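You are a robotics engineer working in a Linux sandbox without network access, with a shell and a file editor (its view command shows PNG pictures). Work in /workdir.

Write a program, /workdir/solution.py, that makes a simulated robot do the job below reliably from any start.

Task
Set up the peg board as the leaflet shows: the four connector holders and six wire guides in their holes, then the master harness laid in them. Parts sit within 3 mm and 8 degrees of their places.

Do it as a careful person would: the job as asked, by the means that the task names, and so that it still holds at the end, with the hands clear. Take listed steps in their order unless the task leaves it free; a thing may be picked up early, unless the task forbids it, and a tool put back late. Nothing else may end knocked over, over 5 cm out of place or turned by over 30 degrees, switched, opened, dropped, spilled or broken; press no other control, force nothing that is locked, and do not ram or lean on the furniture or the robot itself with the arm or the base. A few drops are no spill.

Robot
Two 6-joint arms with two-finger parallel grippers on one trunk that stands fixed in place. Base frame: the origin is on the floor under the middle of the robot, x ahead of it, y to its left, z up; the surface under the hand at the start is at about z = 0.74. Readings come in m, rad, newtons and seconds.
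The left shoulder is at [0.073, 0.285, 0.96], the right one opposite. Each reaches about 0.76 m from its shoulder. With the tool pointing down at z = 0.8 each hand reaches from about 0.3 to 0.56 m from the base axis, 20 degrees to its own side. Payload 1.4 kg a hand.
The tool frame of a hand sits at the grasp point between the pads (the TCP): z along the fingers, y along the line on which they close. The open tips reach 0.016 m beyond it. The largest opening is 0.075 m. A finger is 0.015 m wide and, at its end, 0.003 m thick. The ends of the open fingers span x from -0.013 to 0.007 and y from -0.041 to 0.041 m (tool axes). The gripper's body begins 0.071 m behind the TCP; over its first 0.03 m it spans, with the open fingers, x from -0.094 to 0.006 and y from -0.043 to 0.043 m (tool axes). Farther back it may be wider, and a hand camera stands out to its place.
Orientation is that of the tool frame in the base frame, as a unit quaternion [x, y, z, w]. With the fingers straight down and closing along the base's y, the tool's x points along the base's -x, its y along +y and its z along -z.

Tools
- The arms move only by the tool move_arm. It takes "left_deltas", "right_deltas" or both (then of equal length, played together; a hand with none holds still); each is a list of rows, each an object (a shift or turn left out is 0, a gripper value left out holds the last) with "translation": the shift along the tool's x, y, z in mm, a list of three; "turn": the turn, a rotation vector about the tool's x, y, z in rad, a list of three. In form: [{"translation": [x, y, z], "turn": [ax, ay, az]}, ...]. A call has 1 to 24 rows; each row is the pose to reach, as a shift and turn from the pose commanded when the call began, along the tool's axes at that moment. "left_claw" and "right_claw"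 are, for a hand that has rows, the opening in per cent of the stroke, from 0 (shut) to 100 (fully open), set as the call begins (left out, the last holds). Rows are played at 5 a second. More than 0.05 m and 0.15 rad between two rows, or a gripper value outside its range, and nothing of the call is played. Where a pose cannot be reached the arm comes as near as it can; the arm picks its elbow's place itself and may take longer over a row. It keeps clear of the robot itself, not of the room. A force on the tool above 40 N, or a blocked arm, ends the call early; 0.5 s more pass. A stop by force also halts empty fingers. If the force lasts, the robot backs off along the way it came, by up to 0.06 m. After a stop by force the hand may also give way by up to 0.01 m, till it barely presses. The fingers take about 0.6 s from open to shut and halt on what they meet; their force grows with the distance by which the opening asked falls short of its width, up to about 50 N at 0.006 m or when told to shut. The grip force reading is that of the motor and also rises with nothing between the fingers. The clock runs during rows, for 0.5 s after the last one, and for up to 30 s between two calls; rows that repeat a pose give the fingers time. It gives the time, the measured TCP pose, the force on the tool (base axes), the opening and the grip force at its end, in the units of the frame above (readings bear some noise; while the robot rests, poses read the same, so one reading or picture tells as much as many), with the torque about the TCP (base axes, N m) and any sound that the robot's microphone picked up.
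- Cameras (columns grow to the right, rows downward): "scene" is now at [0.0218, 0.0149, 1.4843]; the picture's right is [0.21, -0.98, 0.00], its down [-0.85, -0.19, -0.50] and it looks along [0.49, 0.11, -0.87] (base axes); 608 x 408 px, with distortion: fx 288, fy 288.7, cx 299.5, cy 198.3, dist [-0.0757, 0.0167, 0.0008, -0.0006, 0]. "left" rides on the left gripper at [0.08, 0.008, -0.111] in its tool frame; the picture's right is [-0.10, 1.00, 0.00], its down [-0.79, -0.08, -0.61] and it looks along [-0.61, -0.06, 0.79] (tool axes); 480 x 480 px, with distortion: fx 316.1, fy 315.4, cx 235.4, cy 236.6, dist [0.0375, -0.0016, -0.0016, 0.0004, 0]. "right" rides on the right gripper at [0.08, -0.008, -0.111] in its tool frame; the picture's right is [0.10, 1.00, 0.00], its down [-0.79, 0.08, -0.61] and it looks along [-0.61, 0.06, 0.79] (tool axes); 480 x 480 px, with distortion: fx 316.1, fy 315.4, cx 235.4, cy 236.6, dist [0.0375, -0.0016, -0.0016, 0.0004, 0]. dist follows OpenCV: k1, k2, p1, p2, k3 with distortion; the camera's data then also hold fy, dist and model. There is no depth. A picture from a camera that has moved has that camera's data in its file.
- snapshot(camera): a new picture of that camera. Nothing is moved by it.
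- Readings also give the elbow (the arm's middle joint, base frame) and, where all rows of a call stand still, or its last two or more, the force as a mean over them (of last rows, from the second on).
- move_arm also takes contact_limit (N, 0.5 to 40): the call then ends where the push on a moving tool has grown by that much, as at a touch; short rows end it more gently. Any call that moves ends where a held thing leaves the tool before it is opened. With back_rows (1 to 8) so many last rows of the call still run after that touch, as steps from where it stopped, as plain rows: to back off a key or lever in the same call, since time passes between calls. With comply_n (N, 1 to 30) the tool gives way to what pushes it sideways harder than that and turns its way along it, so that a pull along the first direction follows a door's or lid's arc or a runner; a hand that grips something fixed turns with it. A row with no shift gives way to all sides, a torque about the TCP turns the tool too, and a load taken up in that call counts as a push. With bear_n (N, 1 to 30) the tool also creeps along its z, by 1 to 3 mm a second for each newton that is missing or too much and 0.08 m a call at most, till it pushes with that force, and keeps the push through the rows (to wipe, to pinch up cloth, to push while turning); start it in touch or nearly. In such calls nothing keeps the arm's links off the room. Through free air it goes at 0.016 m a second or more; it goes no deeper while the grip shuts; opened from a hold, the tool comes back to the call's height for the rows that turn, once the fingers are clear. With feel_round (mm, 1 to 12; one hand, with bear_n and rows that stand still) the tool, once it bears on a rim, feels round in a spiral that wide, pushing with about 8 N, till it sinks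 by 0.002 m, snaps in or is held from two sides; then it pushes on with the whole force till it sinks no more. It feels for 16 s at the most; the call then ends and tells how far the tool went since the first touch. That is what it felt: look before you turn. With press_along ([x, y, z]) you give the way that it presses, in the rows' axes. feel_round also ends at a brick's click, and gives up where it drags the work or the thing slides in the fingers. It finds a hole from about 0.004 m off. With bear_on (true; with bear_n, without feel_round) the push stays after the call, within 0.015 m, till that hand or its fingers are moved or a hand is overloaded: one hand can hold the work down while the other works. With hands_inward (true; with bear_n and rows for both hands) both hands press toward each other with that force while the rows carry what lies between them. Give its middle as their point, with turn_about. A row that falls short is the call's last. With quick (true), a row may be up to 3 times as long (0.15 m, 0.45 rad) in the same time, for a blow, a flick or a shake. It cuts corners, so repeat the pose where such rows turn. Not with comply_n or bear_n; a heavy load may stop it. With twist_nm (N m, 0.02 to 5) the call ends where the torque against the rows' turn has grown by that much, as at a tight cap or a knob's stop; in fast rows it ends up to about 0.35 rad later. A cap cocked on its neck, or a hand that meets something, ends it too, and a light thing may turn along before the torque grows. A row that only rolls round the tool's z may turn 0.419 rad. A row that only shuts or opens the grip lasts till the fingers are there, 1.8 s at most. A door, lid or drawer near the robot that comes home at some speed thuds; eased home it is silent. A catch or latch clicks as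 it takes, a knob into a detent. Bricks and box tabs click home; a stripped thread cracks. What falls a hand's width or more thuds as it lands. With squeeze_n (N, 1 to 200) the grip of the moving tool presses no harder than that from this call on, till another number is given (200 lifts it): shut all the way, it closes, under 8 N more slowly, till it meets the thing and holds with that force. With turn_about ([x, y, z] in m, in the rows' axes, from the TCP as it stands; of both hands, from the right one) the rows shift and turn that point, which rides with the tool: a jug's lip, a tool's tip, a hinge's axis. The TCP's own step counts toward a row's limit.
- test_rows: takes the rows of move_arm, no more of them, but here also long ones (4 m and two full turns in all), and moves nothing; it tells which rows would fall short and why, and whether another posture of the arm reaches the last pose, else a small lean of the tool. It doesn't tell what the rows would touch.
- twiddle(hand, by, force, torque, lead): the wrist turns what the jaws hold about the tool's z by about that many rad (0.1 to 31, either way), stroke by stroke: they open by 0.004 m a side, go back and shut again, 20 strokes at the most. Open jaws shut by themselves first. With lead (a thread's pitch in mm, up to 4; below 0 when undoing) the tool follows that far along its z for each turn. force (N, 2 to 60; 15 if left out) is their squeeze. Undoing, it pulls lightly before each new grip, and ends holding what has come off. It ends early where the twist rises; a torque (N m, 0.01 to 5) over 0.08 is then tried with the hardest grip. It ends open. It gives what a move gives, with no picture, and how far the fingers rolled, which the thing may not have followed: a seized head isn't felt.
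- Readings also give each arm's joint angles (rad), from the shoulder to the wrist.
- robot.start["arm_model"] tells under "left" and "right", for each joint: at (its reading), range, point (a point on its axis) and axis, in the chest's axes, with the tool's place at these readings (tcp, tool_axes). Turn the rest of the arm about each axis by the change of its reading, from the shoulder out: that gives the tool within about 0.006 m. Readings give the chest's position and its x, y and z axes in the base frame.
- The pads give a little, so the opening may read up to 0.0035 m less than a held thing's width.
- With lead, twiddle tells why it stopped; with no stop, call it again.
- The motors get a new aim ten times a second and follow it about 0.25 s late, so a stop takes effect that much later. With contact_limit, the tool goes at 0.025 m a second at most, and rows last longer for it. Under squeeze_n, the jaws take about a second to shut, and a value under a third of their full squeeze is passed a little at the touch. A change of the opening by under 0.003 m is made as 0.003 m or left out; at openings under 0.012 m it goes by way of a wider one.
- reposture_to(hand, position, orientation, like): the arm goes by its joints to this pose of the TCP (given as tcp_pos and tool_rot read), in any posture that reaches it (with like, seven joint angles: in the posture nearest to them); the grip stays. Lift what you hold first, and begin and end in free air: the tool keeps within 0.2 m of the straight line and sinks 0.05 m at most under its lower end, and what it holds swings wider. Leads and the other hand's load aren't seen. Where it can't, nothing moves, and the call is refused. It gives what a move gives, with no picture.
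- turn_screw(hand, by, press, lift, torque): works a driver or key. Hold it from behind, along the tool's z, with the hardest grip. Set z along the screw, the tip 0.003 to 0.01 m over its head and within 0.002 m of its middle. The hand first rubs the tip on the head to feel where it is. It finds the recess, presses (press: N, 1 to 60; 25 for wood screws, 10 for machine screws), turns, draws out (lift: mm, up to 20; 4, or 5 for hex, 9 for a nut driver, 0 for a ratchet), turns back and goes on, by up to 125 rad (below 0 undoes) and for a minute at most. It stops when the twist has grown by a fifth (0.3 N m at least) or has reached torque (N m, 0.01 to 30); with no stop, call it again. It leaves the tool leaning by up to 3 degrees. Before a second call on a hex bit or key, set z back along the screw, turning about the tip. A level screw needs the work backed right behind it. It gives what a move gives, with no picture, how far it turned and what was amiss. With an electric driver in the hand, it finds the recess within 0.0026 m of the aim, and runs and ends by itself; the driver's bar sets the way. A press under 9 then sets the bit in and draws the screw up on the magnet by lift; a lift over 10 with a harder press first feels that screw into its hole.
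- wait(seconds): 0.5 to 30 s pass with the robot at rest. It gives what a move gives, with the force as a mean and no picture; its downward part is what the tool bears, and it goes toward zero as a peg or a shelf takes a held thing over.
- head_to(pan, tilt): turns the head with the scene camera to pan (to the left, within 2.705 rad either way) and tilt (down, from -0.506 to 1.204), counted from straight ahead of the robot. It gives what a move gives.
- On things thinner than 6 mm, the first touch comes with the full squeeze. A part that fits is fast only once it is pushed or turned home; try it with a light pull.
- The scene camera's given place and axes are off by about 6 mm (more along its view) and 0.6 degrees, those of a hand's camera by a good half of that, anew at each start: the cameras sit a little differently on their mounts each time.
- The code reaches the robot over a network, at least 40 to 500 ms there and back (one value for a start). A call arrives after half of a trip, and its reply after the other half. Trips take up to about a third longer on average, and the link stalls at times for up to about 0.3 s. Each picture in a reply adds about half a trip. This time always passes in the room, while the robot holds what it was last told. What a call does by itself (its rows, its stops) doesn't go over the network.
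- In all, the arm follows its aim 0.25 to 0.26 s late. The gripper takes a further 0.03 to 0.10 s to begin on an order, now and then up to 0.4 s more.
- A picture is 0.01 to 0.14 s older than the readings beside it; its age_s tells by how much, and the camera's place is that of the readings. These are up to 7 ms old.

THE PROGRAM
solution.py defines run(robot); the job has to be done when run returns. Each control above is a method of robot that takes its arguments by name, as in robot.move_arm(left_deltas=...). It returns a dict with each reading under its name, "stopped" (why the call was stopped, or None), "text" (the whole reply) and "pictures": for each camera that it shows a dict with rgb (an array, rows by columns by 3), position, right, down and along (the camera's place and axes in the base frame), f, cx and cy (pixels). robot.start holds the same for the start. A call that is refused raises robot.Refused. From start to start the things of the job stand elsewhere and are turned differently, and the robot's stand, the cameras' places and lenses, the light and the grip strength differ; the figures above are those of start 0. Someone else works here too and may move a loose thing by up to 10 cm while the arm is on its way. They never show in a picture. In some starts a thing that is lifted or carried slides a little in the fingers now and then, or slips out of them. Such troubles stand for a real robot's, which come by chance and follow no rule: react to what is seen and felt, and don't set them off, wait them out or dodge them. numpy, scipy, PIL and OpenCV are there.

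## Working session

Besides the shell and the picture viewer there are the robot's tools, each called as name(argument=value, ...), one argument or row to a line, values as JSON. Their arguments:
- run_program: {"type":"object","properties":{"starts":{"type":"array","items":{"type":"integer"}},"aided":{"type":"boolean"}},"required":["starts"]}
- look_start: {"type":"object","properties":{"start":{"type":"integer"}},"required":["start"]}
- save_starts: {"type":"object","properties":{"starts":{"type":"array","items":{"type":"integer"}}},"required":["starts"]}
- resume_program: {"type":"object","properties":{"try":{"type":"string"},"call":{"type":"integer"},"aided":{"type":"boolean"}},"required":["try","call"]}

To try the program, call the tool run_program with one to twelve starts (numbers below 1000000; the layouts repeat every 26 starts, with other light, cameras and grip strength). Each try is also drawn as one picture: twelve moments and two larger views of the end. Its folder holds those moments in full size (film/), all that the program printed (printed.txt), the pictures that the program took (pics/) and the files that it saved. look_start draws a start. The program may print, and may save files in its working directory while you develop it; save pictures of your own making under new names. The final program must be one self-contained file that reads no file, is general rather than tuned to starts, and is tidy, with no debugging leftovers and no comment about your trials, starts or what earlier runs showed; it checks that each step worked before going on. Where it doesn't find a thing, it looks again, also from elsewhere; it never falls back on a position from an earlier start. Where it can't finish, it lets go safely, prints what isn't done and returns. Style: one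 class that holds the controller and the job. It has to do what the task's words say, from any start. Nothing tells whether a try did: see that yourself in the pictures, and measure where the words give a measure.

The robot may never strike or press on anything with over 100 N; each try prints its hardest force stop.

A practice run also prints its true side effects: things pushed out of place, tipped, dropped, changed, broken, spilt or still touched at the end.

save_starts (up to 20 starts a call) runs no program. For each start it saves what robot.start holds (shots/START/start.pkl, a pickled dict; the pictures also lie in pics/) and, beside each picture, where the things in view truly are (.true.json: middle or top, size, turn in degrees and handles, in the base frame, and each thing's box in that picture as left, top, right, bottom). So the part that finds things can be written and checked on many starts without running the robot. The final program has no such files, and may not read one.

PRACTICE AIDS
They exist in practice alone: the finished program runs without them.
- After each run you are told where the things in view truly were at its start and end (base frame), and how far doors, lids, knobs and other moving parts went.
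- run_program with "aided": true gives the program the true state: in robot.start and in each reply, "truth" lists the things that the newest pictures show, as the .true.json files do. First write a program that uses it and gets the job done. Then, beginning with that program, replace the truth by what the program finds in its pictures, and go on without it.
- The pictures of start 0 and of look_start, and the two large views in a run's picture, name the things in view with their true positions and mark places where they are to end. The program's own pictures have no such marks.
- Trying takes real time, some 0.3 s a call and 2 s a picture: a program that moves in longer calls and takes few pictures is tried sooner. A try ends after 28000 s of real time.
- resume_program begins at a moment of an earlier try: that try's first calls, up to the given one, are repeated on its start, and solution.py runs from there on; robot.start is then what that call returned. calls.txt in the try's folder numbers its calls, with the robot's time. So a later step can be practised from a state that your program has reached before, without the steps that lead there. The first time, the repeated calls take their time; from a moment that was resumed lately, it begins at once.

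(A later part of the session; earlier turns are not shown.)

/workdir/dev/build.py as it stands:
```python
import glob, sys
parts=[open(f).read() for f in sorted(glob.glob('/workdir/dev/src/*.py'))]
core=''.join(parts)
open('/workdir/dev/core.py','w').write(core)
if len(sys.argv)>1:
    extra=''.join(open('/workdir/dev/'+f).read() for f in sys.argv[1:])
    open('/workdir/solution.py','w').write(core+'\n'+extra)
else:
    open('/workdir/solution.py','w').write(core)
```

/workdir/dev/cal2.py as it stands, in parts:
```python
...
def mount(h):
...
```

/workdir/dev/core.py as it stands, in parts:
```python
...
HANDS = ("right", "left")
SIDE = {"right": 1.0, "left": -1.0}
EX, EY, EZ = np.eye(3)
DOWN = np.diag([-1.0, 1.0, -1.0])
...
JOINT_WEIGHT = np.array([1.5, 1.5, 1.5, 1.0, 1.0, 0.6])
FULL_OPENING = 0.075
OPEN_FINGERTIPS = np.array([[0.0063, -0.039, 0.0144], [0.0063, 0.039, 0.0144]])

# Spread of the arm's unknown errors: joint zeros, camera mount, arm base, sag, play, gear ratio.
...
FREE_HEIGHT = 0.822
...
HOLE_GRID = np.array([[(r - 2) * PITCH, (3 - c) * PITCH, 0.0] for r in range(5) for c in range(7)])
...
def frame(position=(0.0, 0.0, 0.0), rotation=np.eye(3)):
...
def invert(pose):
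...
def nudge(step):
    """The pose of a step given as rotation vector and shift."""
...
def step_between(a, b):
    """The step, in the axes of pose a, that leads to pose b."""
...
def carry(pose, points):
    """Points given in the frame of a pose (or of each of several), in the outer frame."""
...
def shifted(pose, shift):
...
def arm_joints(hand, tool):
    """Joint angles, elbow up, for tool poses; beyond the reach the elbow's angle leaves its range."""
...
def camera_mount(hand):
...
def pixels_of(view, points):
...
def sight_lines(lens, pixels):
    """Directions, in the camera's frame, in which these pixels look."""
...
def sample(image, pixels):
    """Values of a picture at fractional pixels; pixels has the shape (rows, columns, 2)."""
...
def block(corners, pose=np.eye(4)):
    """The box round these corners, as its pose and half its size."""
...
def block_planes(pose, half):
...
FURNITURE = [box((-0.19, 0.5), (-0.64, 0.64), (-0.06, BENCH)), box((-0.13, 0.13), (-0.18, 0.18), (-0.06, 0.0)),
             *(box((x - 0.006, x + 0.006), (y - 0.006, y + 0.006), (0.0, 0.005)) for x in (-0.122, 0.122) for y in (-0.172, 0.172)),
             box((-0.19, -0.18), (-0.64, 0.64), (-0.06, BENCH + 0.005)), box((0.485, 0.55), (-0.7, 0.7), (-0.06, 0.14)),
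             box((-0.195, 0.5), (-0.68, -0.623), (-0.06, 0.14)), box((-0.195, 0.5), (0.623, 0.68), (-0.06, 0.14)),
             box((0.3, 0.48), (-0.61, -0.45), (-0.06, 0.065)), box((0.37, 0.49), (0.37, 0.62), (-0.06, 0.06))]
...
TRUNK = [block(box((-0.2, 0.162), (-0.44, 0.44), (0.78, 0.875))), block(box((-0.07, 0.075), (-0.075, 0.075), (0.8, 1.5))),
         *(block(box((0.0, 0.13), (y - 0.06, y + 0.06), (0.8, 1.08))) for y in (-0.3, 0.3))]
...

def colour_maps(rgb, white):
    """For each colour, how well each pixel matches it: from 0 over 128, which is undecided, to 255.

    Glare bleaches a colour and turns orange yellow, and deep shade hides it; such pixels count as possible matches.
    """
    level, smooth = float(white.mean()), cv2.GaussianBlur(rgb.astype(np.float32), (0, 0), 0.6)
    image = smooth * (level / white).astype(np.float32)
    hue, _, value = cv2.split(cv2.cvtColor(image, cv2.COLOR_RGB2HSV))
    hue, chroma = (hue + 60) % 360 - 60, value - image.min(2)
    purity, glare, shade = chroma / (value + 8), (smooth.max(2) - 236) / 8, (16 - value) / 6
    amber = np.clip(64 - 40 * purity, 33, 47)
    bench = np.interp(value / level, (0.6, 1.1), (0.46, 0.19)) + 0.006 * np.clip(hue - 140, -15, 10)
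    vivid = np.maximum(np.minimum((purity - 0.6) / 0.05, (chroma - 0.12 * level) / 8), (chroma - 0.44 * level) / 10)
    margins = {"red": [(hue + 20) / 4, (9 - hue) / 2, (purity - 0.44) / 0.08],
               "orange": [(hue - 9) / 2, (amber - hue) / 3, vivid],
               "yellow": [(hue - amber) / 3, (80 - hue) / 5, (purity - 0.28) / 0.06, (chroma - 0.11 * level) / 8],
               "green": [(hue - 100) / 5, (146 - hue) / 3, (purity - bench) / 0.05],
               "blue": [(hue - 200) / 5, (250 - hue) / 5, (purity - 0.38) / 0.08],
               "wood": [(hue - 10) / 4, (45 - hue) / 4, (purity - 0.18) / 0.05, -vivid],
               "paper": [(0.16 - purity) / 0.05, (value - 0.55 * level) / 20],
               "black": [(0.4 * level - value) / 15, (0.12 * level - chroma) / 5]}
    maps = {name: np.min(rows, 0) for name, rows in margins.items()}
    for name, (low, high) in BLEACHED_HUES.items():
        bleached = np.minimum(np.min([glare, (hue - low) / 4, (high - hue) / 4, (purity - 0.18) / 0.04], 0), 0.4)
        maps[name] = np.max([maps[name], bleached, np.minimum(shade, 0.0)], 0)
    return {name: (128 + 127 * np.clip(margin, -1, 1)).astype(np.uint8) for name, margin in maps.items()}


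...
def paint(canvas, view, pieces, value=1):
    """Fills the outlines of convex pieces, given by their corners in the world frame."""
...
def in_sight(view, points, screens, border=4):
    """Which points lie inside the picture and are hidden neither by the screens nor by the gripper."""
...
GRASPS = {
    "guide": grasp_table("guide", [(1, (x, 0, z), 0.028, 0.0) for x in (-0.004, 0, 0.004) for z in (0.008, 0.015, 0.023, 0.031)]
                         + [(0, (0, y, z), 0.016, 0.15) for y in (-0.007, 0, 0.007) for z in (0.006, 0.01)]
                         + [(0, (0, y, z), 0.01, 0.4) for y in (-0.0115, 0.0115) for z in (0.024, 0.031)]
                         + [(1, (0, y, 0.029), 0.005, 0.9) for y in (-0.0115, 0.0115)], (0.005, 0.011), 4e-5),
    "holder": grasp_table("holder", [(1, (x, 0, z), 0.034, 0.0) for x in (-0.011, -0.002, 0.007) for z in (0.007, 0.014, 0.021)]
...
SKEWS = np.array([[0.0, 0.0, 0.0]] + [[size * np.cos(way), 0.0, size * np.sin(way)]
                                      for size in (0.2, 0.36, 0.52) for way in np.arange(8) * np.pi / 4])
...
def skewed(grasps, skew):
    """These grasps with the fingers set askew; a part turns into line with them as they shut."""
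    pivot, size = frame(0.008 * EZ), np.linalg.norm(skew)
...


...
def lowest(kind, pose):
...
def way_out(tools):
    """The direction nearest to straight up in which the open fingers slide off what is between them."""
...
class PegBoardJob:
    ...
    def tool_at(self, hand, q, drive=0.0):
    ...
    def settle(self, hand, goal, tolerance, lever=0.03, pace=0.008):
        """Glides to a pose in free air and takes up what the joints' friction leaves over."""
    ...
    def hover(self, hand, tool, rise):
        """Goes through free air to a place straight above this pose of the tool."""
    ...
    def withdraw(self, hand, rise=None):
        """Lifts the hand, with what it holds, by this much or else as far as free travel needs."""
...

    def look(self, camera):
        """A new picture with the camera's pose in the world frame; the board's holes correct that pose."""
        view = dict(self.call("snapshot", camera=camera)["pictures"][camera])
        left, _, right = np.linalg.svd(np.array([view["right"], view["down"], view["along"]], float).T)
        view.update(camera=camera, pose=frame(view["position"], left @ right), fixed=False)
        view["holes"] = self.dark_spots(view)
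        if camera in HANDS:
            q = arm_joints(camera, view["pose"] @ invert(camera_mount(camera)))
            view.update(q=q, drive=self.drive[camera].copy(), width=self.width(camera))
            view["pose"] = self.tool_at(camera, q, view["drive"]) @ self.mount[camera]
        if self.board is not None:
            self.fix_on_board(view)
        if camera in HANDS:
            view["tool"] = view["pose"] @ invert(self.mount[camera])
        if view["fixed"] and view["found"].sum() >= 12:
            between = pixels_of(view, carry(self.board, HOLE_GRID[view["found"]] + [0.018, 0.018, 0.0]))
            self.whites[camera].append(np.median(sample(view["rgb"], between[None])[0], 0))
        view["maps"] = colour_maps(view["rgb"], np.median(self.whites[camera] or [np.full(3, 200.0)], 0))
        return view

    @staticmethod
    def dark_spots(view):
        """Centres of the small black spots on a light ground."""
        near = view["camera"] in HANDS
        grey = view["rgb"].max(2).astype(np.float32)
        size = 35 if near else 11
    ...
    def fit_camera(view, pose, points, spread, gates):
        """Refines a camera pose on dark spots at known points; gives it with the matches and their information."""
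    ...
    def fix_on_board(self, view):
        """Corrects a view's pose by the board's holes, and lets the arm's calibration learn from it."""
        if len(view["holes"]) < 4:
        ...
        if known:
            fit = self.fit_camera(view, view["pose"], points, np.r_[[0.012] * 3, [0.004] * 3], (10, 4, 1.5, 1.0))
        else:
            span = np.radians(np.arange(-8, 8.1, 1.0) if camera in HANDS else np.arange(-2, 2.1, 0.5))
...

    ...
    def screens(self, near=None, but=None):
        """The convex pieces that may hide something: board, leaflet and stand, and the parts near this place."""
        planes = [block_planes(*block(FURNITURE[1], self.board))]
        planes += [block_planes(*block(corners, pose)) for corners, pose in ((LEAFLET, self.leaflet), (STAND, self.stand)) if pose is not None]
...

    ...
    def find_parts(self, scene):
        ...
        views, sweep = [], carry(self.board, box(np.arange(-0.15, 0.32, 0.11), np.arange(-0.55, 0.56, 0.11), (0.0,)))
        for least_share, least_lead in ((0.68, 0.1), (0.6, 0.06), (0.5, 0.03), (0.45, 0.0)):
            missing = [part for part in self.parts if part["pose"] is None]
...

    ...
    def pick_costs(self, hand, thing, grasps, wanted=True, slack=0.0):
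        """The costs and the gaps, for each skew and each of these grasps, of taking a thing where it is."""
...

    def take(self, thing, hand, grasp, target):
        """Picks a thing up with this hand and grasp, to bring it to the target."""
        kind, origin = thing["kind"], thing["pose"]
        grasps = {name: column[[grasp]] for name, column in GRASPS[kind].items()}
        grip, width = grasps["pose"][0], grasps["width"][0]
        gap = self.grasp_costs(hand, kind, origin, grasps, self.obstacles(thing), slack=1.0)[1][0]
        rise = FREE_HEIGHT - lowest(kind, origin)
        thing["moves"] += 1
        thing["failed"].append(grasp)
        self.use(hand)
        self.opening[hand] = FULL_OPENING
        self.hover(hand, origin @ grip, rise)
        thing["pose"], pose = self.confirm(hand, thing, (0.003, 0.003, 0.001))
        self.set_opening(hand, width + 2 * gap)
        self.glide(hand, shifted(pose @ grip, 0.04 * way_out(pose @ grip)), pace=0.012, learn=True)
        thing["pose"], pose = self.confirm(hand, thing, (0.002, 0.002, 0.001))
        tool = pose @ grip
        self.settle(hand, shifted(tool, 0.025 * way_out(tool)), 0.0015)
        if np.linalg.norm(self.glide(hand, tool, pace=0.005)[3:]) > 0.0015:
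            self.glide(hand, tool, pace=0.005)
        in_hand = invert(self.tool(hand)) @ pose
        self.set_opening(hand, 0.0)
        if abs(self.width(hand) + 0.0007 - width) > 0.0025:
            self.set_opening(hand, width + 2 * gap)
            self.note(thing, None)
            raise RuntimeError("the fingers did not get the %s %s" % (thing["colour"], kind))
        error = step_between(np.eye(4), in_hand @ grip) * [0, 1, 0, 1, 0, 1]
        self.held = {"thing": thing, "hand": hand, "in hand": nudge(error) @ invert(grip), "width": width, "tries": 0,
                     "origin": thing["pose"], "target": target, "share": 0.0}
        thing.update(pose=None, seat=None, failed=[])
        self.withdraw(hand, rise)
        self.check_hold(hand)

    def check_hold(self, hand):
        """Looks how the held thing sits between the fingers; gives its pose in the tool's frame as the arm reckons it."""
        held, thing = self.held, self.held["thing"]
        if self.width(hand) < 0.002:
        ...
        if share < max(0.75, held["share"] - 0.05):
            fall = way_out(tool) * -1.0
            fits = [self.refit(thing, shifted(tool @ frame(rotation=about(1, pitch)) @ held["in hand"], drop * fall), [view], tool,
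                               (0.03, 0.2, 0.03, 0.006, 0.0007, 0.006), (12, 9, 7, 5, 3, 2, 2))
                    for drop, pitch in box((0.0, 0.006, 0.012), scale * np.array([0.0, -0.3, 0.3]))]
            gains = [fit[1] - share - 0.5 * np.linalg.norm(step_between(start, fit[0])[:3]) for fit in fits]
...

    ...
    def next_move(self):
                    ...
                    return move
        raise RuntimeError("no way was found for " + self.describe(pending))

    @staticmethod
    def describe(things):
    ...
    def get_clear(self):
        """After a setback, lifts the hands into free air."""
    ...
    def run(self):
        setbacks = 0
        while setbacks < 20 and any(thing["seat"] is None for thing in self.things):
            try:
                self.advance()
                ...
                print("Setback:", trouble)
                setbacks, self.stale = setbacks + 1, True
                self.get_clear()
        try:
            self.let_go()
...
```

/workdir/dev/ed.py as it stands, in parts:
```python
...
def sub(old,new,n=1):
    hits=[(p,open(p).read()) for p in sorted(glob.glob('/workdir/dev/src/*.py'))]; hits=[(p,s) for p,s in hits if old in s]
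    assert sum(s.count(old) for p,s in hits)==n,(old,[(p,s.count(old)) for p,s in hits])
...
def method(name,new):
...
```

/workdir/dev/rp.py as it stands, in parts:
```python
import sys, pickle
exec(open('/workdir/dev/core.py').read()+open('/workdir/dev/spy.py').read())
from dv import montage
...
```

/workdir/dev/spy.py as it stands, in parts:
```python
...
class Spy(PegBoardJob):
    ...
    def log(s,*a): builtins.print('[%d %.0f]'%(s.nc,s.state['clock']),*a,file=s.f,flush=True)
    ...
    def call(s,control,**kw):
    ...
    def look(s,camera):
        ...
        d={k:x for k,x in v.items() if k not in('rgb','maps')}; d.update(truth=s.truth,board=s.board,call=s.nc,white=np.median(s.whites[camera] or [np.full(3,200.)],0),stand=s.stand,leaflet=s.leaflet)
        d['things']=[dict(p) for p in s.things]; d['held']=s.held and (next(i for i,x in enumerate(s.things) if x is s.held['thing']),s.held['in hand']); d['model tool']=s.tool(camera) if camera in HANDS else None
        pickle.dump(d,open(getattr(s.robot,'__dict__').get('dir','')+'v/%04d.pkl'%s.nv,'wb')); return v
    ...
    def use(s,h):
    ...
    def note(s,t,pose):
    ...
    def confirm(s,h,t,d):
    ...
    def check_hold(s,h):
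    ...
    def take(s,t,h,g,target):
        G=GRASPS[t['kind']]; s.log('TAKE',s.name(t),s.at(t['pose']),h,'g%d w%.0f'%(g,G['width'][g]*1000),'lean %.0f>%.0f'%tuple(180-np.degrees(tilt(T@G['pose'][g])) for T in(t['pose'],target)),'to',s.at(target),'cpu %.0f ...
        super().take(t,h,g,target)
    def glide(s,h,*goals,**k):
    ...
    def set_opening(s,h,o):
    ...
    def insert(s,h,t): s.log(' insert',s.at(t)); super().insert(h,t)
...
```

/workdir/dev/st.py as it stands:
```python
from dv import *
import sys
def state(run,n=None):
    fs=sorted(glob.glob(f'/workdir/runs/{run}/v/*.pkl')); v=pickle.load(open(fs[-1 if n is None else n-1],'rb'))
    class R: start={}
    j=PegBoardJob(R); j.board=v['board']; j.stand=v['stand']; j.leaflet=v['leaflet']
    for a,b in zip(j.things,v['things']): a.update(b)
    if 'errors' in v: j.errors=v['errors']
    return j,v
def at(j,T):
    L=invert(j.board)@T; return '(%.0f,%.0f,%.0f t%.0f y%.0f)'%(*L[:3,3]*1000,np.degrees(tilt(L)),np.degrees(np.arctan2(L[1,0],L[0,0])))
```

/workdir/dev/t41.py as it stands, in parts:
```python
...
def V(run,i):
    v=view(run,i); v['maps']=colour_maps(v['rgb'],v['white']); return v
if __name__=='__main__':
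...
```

View /tmp/a.png

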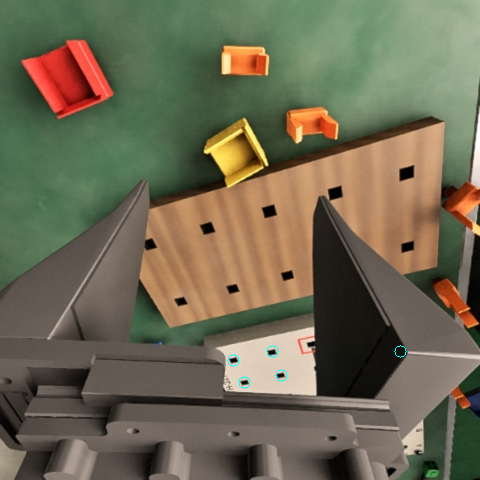

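```bash
cd /workdir/dev; cp -r src src_old4; cat > /tmp/e.py <<'E'
import sys; sys.path.insert(0,'/workdir/dev')
from ed import *
method('look','''
    def look(self, camera):
        """A new picture with the camera's pose in the world frame; the board's holes correct that pose."""
        view = dict(self.call("snapshot", camera=camera)["pictures"][camera])
        left, _, right = np.linalg.svd(np.array([view["right"], view["down"], view["along"]], float).T)
        view.update(camera=camera, pose=frame(view["position"], left @ right), fixed=False)
        view["holes"] = self.dark_spots(view)
        if camera in HANDS:
            q = arm_joints(camera, view["pose"] @ invert(camera_mount(camera)))
            tool = self.tool_at(camera, q, self.drive[camera])
            view.update(q=q, drive=self.drive[camera].copy(), width=self.width(camera), tool=tool, pose=tool @ self.mount[camera])
            if len(view["holes"]):
                view["holes"] = view["holes"][in_sight(view, carry(view["pose"], 0.3 * sight_lines(view, view["holes"])), [], 0)]
        on_board = np.zeros(view["rgb"].shape[:2], np.uint8)
        if self.board is not None:
            self.fix_on_board(view)
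            paint(on_board, view, [carry(self.board, 0.97 * FURNITURE[1][1::2])])
        if camera in HANDS:
            view["tool"] = view["pose"] @ invert(self.mount[camera])
        if view["fixed"] and view["found"].sum() >= 12:
            between = pixels_of(view, carry(self.board, HOLE_GRID[view["found"]] + [0.018, 0.018, 0.0]))
            self.whites[camera].append(np.median(sample(view["rgb"], between[None])[0], 0))
        view["maps"] = colour_maps(view["rgb"], np.median(self.whites[camera] or [np.full(3, 200.0)], 0), on_board > 0)
        return view
''')
sub('def colour_maps(rgb, white):','def colour_maps(rgb, white, on_board):')
sub('''such pixels count as possible matches.
''','''such pixels count as possible matches.
    Green has to differ from the bench's green, except in the pixels that look at the board.
''')
sub('''"green": [(hue - 100) / 5, (146 - hue) / 3, (purity - bench) / 0.05],''','''"green": [(hue - 100) / 5, (146 + 26 * on_board - hue) / 3, (purity - np.where(on_board, bench - 0.07, bench)) / 0.05],''')
sub('''            fit = self.fit_camera(view, view["pose"], points, np.r_[[0.012] * 3, [0.004] * 3], (10, 4, 1.5, 1.0))
''','''            spread = np.r_[[0.012] * 3, [0.004] * 3] * (0.5 if camera in self.calibrated else 1.0)
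            fit = self.fit_camera(view, view["pose"], points, spread, (10, 4, 1.5, 1.0))
''')
sub('((0.68, 0.1), (0.6, 0.06), (0.5, 0.03), (0.45, 0.0))','((0.76, 0.1), (0.62, 0.06), (0.52, 0.03), (0.47, 0.0))')
sub('''planes = [block_planes(*block(FURNITURE[1], self.board))]''','''planes = [block_planes(*block(FURNITURE[1], self.board)), block_planes(*TRUNK[0])]''')
sub('may hide something: board, leaflet and stand,','may hide something: board, trunk, leaflet and stand,')
method('take','''
    def take(self, thing, hand, grasp, target):
        """Picks a thing up with this hand and grasp, to bring it to the target."""
        kind, origin = thing["kind"], thing["pose"]
        square = {name: column[[grasp]] for name, column in GRASPS[kind].items()}
        costs, gaps = self.pick_costs(hand, thing, square)[..., 0]
        skew, gap, width = SKEWS[costs.argmin()], gaps[costs.argmin()], square["width"][0]
        grip, span = (skewed(square, skew)[name][0] for name in ("pose", "width"))
        rise = FREE_HEIGHT - lowest(kind, origin)
        thing["moves"] += 1
        thing["failed"].append(grasp)
        self.use(hand)
        self.opening[hand] = FULL_OPENING
        self.hover(hand, origin @ grip, rise)
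        thing["pose"], pose = self.confirm(hand, thing, (0.003, 0.003, 0.001))
        self.set_opening(hand, span + 2 * gap)
        self.glide(hand, shifted(pose @ grip, 0.04 * way_out(pose @ grip)), pace=0.012, learn=True)
        thing["pose"], pose = self.confirm(hand, thing, (0.002, 0.002, 0.001))
        tool = pose @ grip
        self.settle(hand, shifted(tool, 0.025 * way_out(tool)), 0.0015)
        if np.linalg.norm(self.glide(hand, tool, pace=0.005)[3:]) > 0.0015:
            self.glide(hand, tool, pace=0.005)
        error = step_between(self.tool(hand), tool) * [0, 1, 0, 1, 0, 1]
        self.set_opening(hand, 0.0)
        excess = self.width(hand) + PAD_GIVE - width
        if not -0.0025 < excess < span - width + 0.0025:
            self.set_opening(hand, span + 2 * gap)
            self.note(thing, None)
            raise RuntimeError("the fingers did not get the %s %s" % (thing["colour"], kind))
        grip = skewed(square, skew * np.clip(excess / (span - width + 1e-6), 0, 1))["pose"][0]
        self.held = {"thing": thing, "hand": hand, "in hand": nudge(error) @ invert(grip), "askew": np.linalg.norm(skew),
                     "origin": thing["pose"], "target": target, "tries": 0, "share": 0.0}
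        thing.update(pose=None, seat=None, failed=[])
        self.withdraw(hand, rise)
        self.check_hold(hand)
''')
sub('''                               (0.03, 0.2, 0.03, 0.006, 0.0007, 0.006), (12, 9, 7, 5, 3, 2, 2))
''','''                               (twist, 0.2, twist, 0.006, 0.02 * twist, 0.006), (12, 9, 7, 5, 3, 2, 2))
''')
sub('''            fall = way_out(tool) * -1.0
''','''            fall, twist = -way_out(tool), 0.035 + 0.5 * held["askew"]
''')
sub('self.width(hand) + 0.0007','self.width(hand) + PAD_GIVE',2)
sub('FULL_OPENING = 0.075\n','FULL_OPENING = 0.075\nPAD_GIVE = 0.0007\n')
sub('a part turns into line with them as they shut.','a part turns into line with them as they shut, unless it jams.')
E
python3 /tmp/e.py; python3 - <<'E'
import re
p='/workdir/dev/spy.py'; s=open(p).read()
s=s.replace("d['things']=","d['errors']=dict(s.errors); d['things']=")
s=s.replace("        super().take(t,h,g,target)","        c=s.pick_costs(h,t,{n:x[[g]] for n,x in G.items()})[0,:,0]\n        if c.argmin() or s.skew_count>1: s.log('  SKEW',SKEWS[c.argmin()],'cost %.1f'%c.min(),s.least_room)\n        super().take(t,h,g,target)")
open(p,'w').write(s)
p='/workdir/dev/t41.py'; s=open(p).read()
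s=s.replace("v['maps']=colour_maps(v['rgb'],v['white'])","v['maps']=colour_maps(v['rgb'],v['white'],paint(np.zeros(v['rgb'].shape[:2],np.uint8),v,[carry(v['board'],0.97*FURNITURE[1][1::2])])>0)")
open(p,'w').write(s)
E
python3 build.py spy.py; python3 lint.py | grep -v shadow; export OMP_NUM_THREADS=1; python3 t41.py; cat bench.py | head -40
```

```text
unused local inner in bevelled
unused local outside in wall
unused local profile in wall
unused local across in cable
unused local ring in cable
unused local points in inside
unused local elbow in arm_spheres
unused local knuckle in arm_spheres
unused local pose in blocks_of
unused local pose in pieces_of
unused local pose in planes_of
unused local width in gripper_planes
unused local reach in genexpr
unused local marks in joint_path
unused local but in obstacles
unused local half in find_leaflet
unused local depth in genexpr
unused local probes in survey
unused local screens in survey
unused local taken in goals
unused local quarters in spare_holes
unused local gap in vacant
unused local hand in pick_costs
unused local grasps in pick_costs
unused local wanted in pick_costs
unused local slack in pick_costs
unused local blocks in pick_costs
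unused local blocks in holds
unused local wanted in holds
unused local untried in plan
unused local fall in check_hold
unused local twist in check_hold
unused local kind in next_move
unused globals ['EX', 'filling', 'run', 'spins']
undefined attrs set() unused attrs {'__init__', 'run'}
long lines 13 153
[78, 79, 80] [-0.0688  0.0688  0.004 ] 0.8355855495209956 0.34399876473115265 (-74,83,16 t90 y21) 0.5697195529937744
[78, 79, 80] [-0.1948  0.1342  0.004 ] 0.0 0.0 False 0.001592397689819336
[82, 83, 84, 85] [-0.0739  0.0885  0.004 ] 0.9192720471170075 0.30477355851012833 (-74,83,16 t90 y153) 0.7184944152832031
[82, 83, 84, 85] [-0.0492  0.0568  0.004 ] 0.9206191073581418 0.30283687532644654 (-74,83,16 t90 y-168) 0.6575226783752441
[90, 91, 92, 93] [-0.0255  0.0824  0.004 ] 0.7153219915034877 0.24381127759646604 (-33,71,17 t90 y-88) 1.9656240940093994
[90, 91, 92, 93] [-0.1812 -0.0304  0.004 ] 0.0 0.0 False 0.0043010711669921875
[90, 91, 92, 93, 94, 95, 96, 97] [-0.0255  0.0824  0.004 ] 0.8386166247143149 0.3152586554392278 (-33,71,17 t90 y-88) 1.1019084453582764
[90, 91, 92, 93, 94, 95, 96, 97] [-0.1812 -0.0304  0.004 ] 0.4625872430891419 0.030208251607130254 (-202,-23,-10 t54 y62) 0.8776426315307617
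from ds import *
import rp
from multiprocessing import Pool
FIXED=True
def one(c):
    j,v=load(c); rng=np.random.default_rng(c['id']); out=[]
    for i in [i for i in c['ok'] if c['held'] in(None,i)][:4]:
        p=j.parts[i]; T=p['pose']; m=middle(p['kind'],T); ax=frame(m); lean=0.002 if tilt(T)<0.02 and c['held']!=i else 0.025
        st=ax@nudge(rng.normal(size=6)*np.r_[lean/2,lean/2,0.02,[0.0012]*3])@invert(ax)@T
        pose,share=j.refit(p,st,[v],ax,(lean,lean,0.04,0.003,0.003,0.003))
        e=middle(p['kind'],pose)-m; d=unit(m-v['pose'][:3,3]); vis=len(edge_points(SHAPES[p['kind']],T,v,j.screens(m,p))[0])
        out.append((c['run'],c['id'],i,p['colour'],c['held']==i,e@d*1000,np.linalg.norm(np.cross(e,d))*1000,share,vis,pose,v['fixed']))
    return out
def bench(runs,step=1):
    C=[c for r in runs for c in cases(r)][::step]
    with Pool(2) as P: R=[x for o in P.map(one,C,8) for x in o]
    R=[r for r in R if r[8]>40 and (r[10] or not FIXED)]
    for name,sel in [(k,[r for r in R if r[3]==k]) for k in COLOURS]+[('held',[r for r in R if r[4]]),('all',R)]:
        d=np.array([r[5] for r in sel]); s=np.array([r[7] for r in sel])
        print('%-7s n%4d depth mean %.2f sd %.2f p95 %.1f max %.1f | share med %.2f p5 %.2f min %.2f'%(name,len(d),d.mean(),d.std(),np.percentile(abs(d),95),abs(d).max(),np.median(s),np.percentile(s,5),s.min()))
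    pickle.dump((C,R),open('/tmp/R.pkl','wb')); return C,R
def show(C,sel,cols=6):
    ims=[[],[]]
    for r in sel:
        c=[c for c in C if (c['run'],c['id'])==r[:2]][0]; j,v=load(c); p=j.parts[r[2]]; h=int(v['f']*0.038/np.linalg.norm(p['pose'][:3,3]-v['pose'][:3,3]))
        a=[cv2.resize(rp.overlay(p['kind'],r[9],u,3,h),(300,300),interpolation=cv2.INTER_AREA) for u in(v,dict(v,rgb=np.dstack([v['maps'][p['colour']]//2]*3)))]
        cv2.putText(a[1],'%s %d d%.1f s%.2f'%(r[0][1:].replace('start',''),r[1],r[5],r[7]),(3,14),0,0.5,(0,255,255),1); ims[0].append(a[0]); ims[1].append(a[1])
    montage([i for k in range(0,len(sel),cols) for row in ims for i in row[k:k+cols]],cols)
if __name__=='__main__':
    C,R=bench(sys.argv[1:] or RUNS); show(C,sorted(R,key=lambda r:-abs(r[5]))[:6]+sorted(R,key=lambda r:r[7])[:6])
```

View /tmp/a.png

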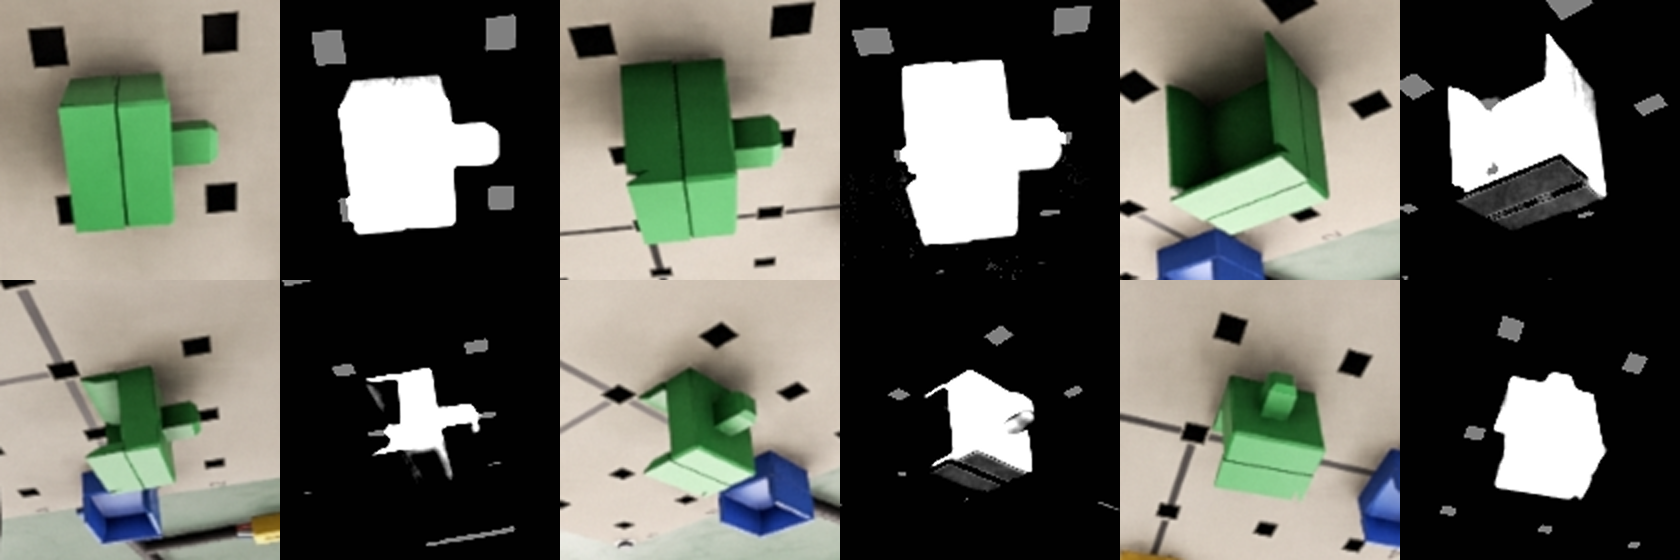

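```bash
cd /workdir/dev; export OMP_NUM_THREADS=1; cat > t44.py <<'E'
from t41 import *
run='018_start2'
def hv(v,x,y):
    im=cv2.GaussianBlur(v['rgb'].astype(np.float32),(0,0),1.5); w=v['white']; p=im[y,x]*(w.mean()/w); h,_,val=cv2.cvtColor(p[None,None].astype(np.float32),cv2.COLOR_RGB2HSV)[0,0]
    return im[y,x].round(), w, 'hue %.0f pur %.2f val/level %.2f'%(h,(val-p.min())/(val+8),val/w.mean()),v['maps']['green'][y,x]
for i,pts in((80,[(50,88),(30,30),(130,130)]),(90,[(68,95),(58,57),(20,100)]),(91,[(70,88),(30,130)])):
    v=V(run,i); c=pixels_of(v,carry(v['board'],[[-0.075,0.075,0.015] if i<85 else [-0.025,0.07,0.015]]))[0].astype(int); x,y=np.clip(c-70,0,340)
    for a,b in pts: print(i,hv(v,x+a+(10 if (i,a)==(80,50) else 0),y+b))
E
python3 t44.py
```

```text
80 (array([197., 227., 193.], dtype=float32), array([209.5, 198. , 185. ]), 'hue 149 pur 0.17 val/level 1.15', np.uint8(76))
80 (array([140., 128., 111.], dtype=float32), array([209.5, 198. , 185. ]), 'hue 41 pur 0.10 val/level 0.67', np.uint8(1))
80 (array([195., 203., 188.], dtype=float32), array([209.5, 198. , 185. ]), 'hue 175 pur 0.09 val/level 1.02', np.uint8(1))
90 (array([165., 204., 164.], dtype=float32), array([212. , 201. , 187.5]), 'hue 144 pur 0.22 val/level 1.01', np.uint8(48))
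90 (array([ 86., 125.,  84.], dtype=float32), array([212. , 201. , 187.5]), 'hue 133 pur 0.33 val/level 0.62', np.uint8(1))
90 (array([197., 187., 175.], dtype=float32), array([212. , 201. , 187.5]), 'hue 271 pur 0.00 val/level 0.93', np.uint8(1))
91 (array([206., 238., 203.], dtype=float32), array([212.  , 201.  , 187.25]), 'hue 151 pur 0.17 val/level 1.18', np.uint8(61))
91 (array([187., 180., 173.], dtype=float32), array([212.  , 201.  , 187.25]), 'hue 224 pur 0.04 val/level 0.93', np.uint8(1))
```

```bash
cd /workdir/dev; export OMP_NUM_THREADS=1 OPENBLAS_NUM_THREADS=1; grep -n "colour_maps" *.py | grep -v "^core\|^t[0-9]" ; sed -i "s/colour_maps(v\['rgb'\],v\['white'\])/colour_maps(v['rgb'],v['white'],paint(np.zeros(v['rgb'].shape[:2],np.uint8),v,[carry(v['board'],0.97*FURNITURE[1][1::2])])>0)/" ds.py rp.py; grep -n colour_maps ds.py; time python3 bench.py; python3 - <<'E'
from ed import *
sub('''    bench = np.interp(value / level, (0.6, 1.1), (0.46, 0.19)) + 0.006 * np.clip(hue - 140, -15, 10)
''','''    ground = np.where(on_board, np.interp(value / level, (0.4, 0.9), (0.32, 0.12)),
                      np.interp(value / level, (0.6, 1.1), (0.46, 0.19)) + 0.006 * np.clip(hue - 140, -15, 10))
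''')
sub('(purity - np.where(on_board, bench - 0.07, bench)) / 0.05','(purity - ground) / 0.05')
E
python3 build.py spy.py; python3 bench.py; python3 t41.py
```

```text
ds.py:38:    if maps: v['maps']=colour_maps(v['rgb'],v['white'])
38:    if maps: v['maps']=colour_maps(v['rgb'],v['white'],paint(np.zeros(v['rgb'].shape[:2],np.uint8),v,[carry(v['board'],0.97*FURNITURE[1][1::2])])>0)
blue    n 260 depth mean 0.29 sd 0.97 p95 2.1 max 3.4 | share med 0.91 p5 0.79 min 0.62
red     n 222 depth mean 0.35 sd 0.86 p95 2.1 max 4.1 | share med 0.92 p5 0.80 min 0.65
yellow  n 238 depth mean -0.04 sd 0.96 p95 2.1 max 3.6 | share med 0.91 p5 0.77 min 0.39
green   n 270 depth mean 0.23 sd 0.92 p95 1.9 max 3.9 | share med 0.89 p5 0.69 min 0.51
orange  n 991 depth mean 0.03 sd 0.86 p95 1.8 max 3.4 | share med 0.91 p5 0.71 min 0.22
held    n 472 depth mean -0.03 sd 0.78 p95 1.5 max 3.9 | share med 0.89 p5 0.70 min 0.39
all     n1981 depth mean 0.12 sd 0.91 p95 1.9 max 4.1 | share med 0.91 p5 0.73 min 0.22
blue    n 260 depth mean 0.29 sd 0.97 p95 2.1 max 3.4 | share med 0.91 p5 0.79 min 0.62
red     n 222 depth mean 0.35 sd 0.86 p95 2.1 max 4.1 | share med 0.92 p5 0.80 min 0.65
yellow  n 238 depth mean -0.04 sd 0.96 p95 2.1 max 3.6 | share med 0.91 p5 0.77 min 0.39
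green   n 270 depth mean 0.23 sd 0.92 p95 1.9 max 3.9 | share med 0.89 p5 0.70 min 0.59
orange  n 991 depth mean 0.03 sd 0.86 p95 1.8 max 3.4 | share med 0.91 p5 0.71 min 0.22
held    n 472 depth mean -0.03 sd 0.78 p95 1.5 max 3.9 | share med 0.89 p5 0.70 min 0.39
all     n1981 depth mean 0.12 sd 0.91 p95 1.9 max 4.1 | share med 0.91 p5 0.73 min 0.22
[78, 79, 80] [-0.0688  0.0688  0.004 ] 0.8321499522772858 0.34221466083044216 (-74,83,16 t90 y23) 0.5519306659698486
[78, 79, 80] [-0.1948  0.1342  0.004 ] 0.0 0.0 False 0.0016031265258789062
[82, 83, 84, 85] [-0.0739  0.0885  0.004 ] 0.9226123040344479 0.3038631308730595 (-74,83,16 t90 y-170) 0.6832754611968994
[82, 83, 84, 85] [-0.0498  0.0561  0.004 ] 0.921706696263554 0.30634181509844227 (-74,83,16 t90 y-176) 0.5539302825927734
[90, 91, 92, 93] [-0.0255  0.0824  0.004 ] 0.7205200077486582 0.2517659131094865 (-33,71,17 t90 y-88) 1.2265875339508057
[90, 91, 92, 93] [-0.1812 -0.0304  0.004 ] 0.0 0.0 False 0.0035343170166015625
[90, 91, 92, 93, 94, 95, 96, 97] [-0.0255  0.0824  0.004 ] 0.8732736107284669 0.3170916177059362 (-33,71,17 t90 y-88) 0.7811417579650879
[90, 91, 92, 93, 94, 95, 96, 97] [-0.1812 -0.0304  0.004 ] 0.4625872430891419 0.030208251607130254 (-202,-23,-10 t54 y62) 0.742041826248169
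real	1m26.361s
user	2m12.052s
sys	0m29.098s
```

```bash
cd /workdir/dev; python3 - <<'E'
from ed import *
sub('''        raise RuntimeError("no way was found for " + self.describe(pending))
''','''        for thing in ready:
            thing.update(rough=True, failed=[])
        raise RuntimeError("no way was found for " + self.describe(pending))
''')
sub('''        setbacks = 0
        while setbacks < 20 and any(thing["seat"] is None for thing in self.things):
''','''        setbacks = []
        while len(setbacks) < 30 and any(thing["seat"] is None for thing in self.things):
''')
sub('''                setbacks, self.stale = setbacks + 1, True
                self.get_clear()
''','''                setbacks.append(str(trouble))
                self.stale = True
                self.get_clear()
                if setbacks[-8:].count(str(trouble)) == 8:
                    break
''')
sub('EX, EY, EZ = np.eye(3)','EY, EZ = np.eye(3)[1:]')
E
python3 build.py spy.py; python3 lint.py | grep -E "undefined|globals"
```

```text
unused globals ['filling', 'run', 'spins']
undefined attrs set() unused attrs {'run', '__init__'}
```

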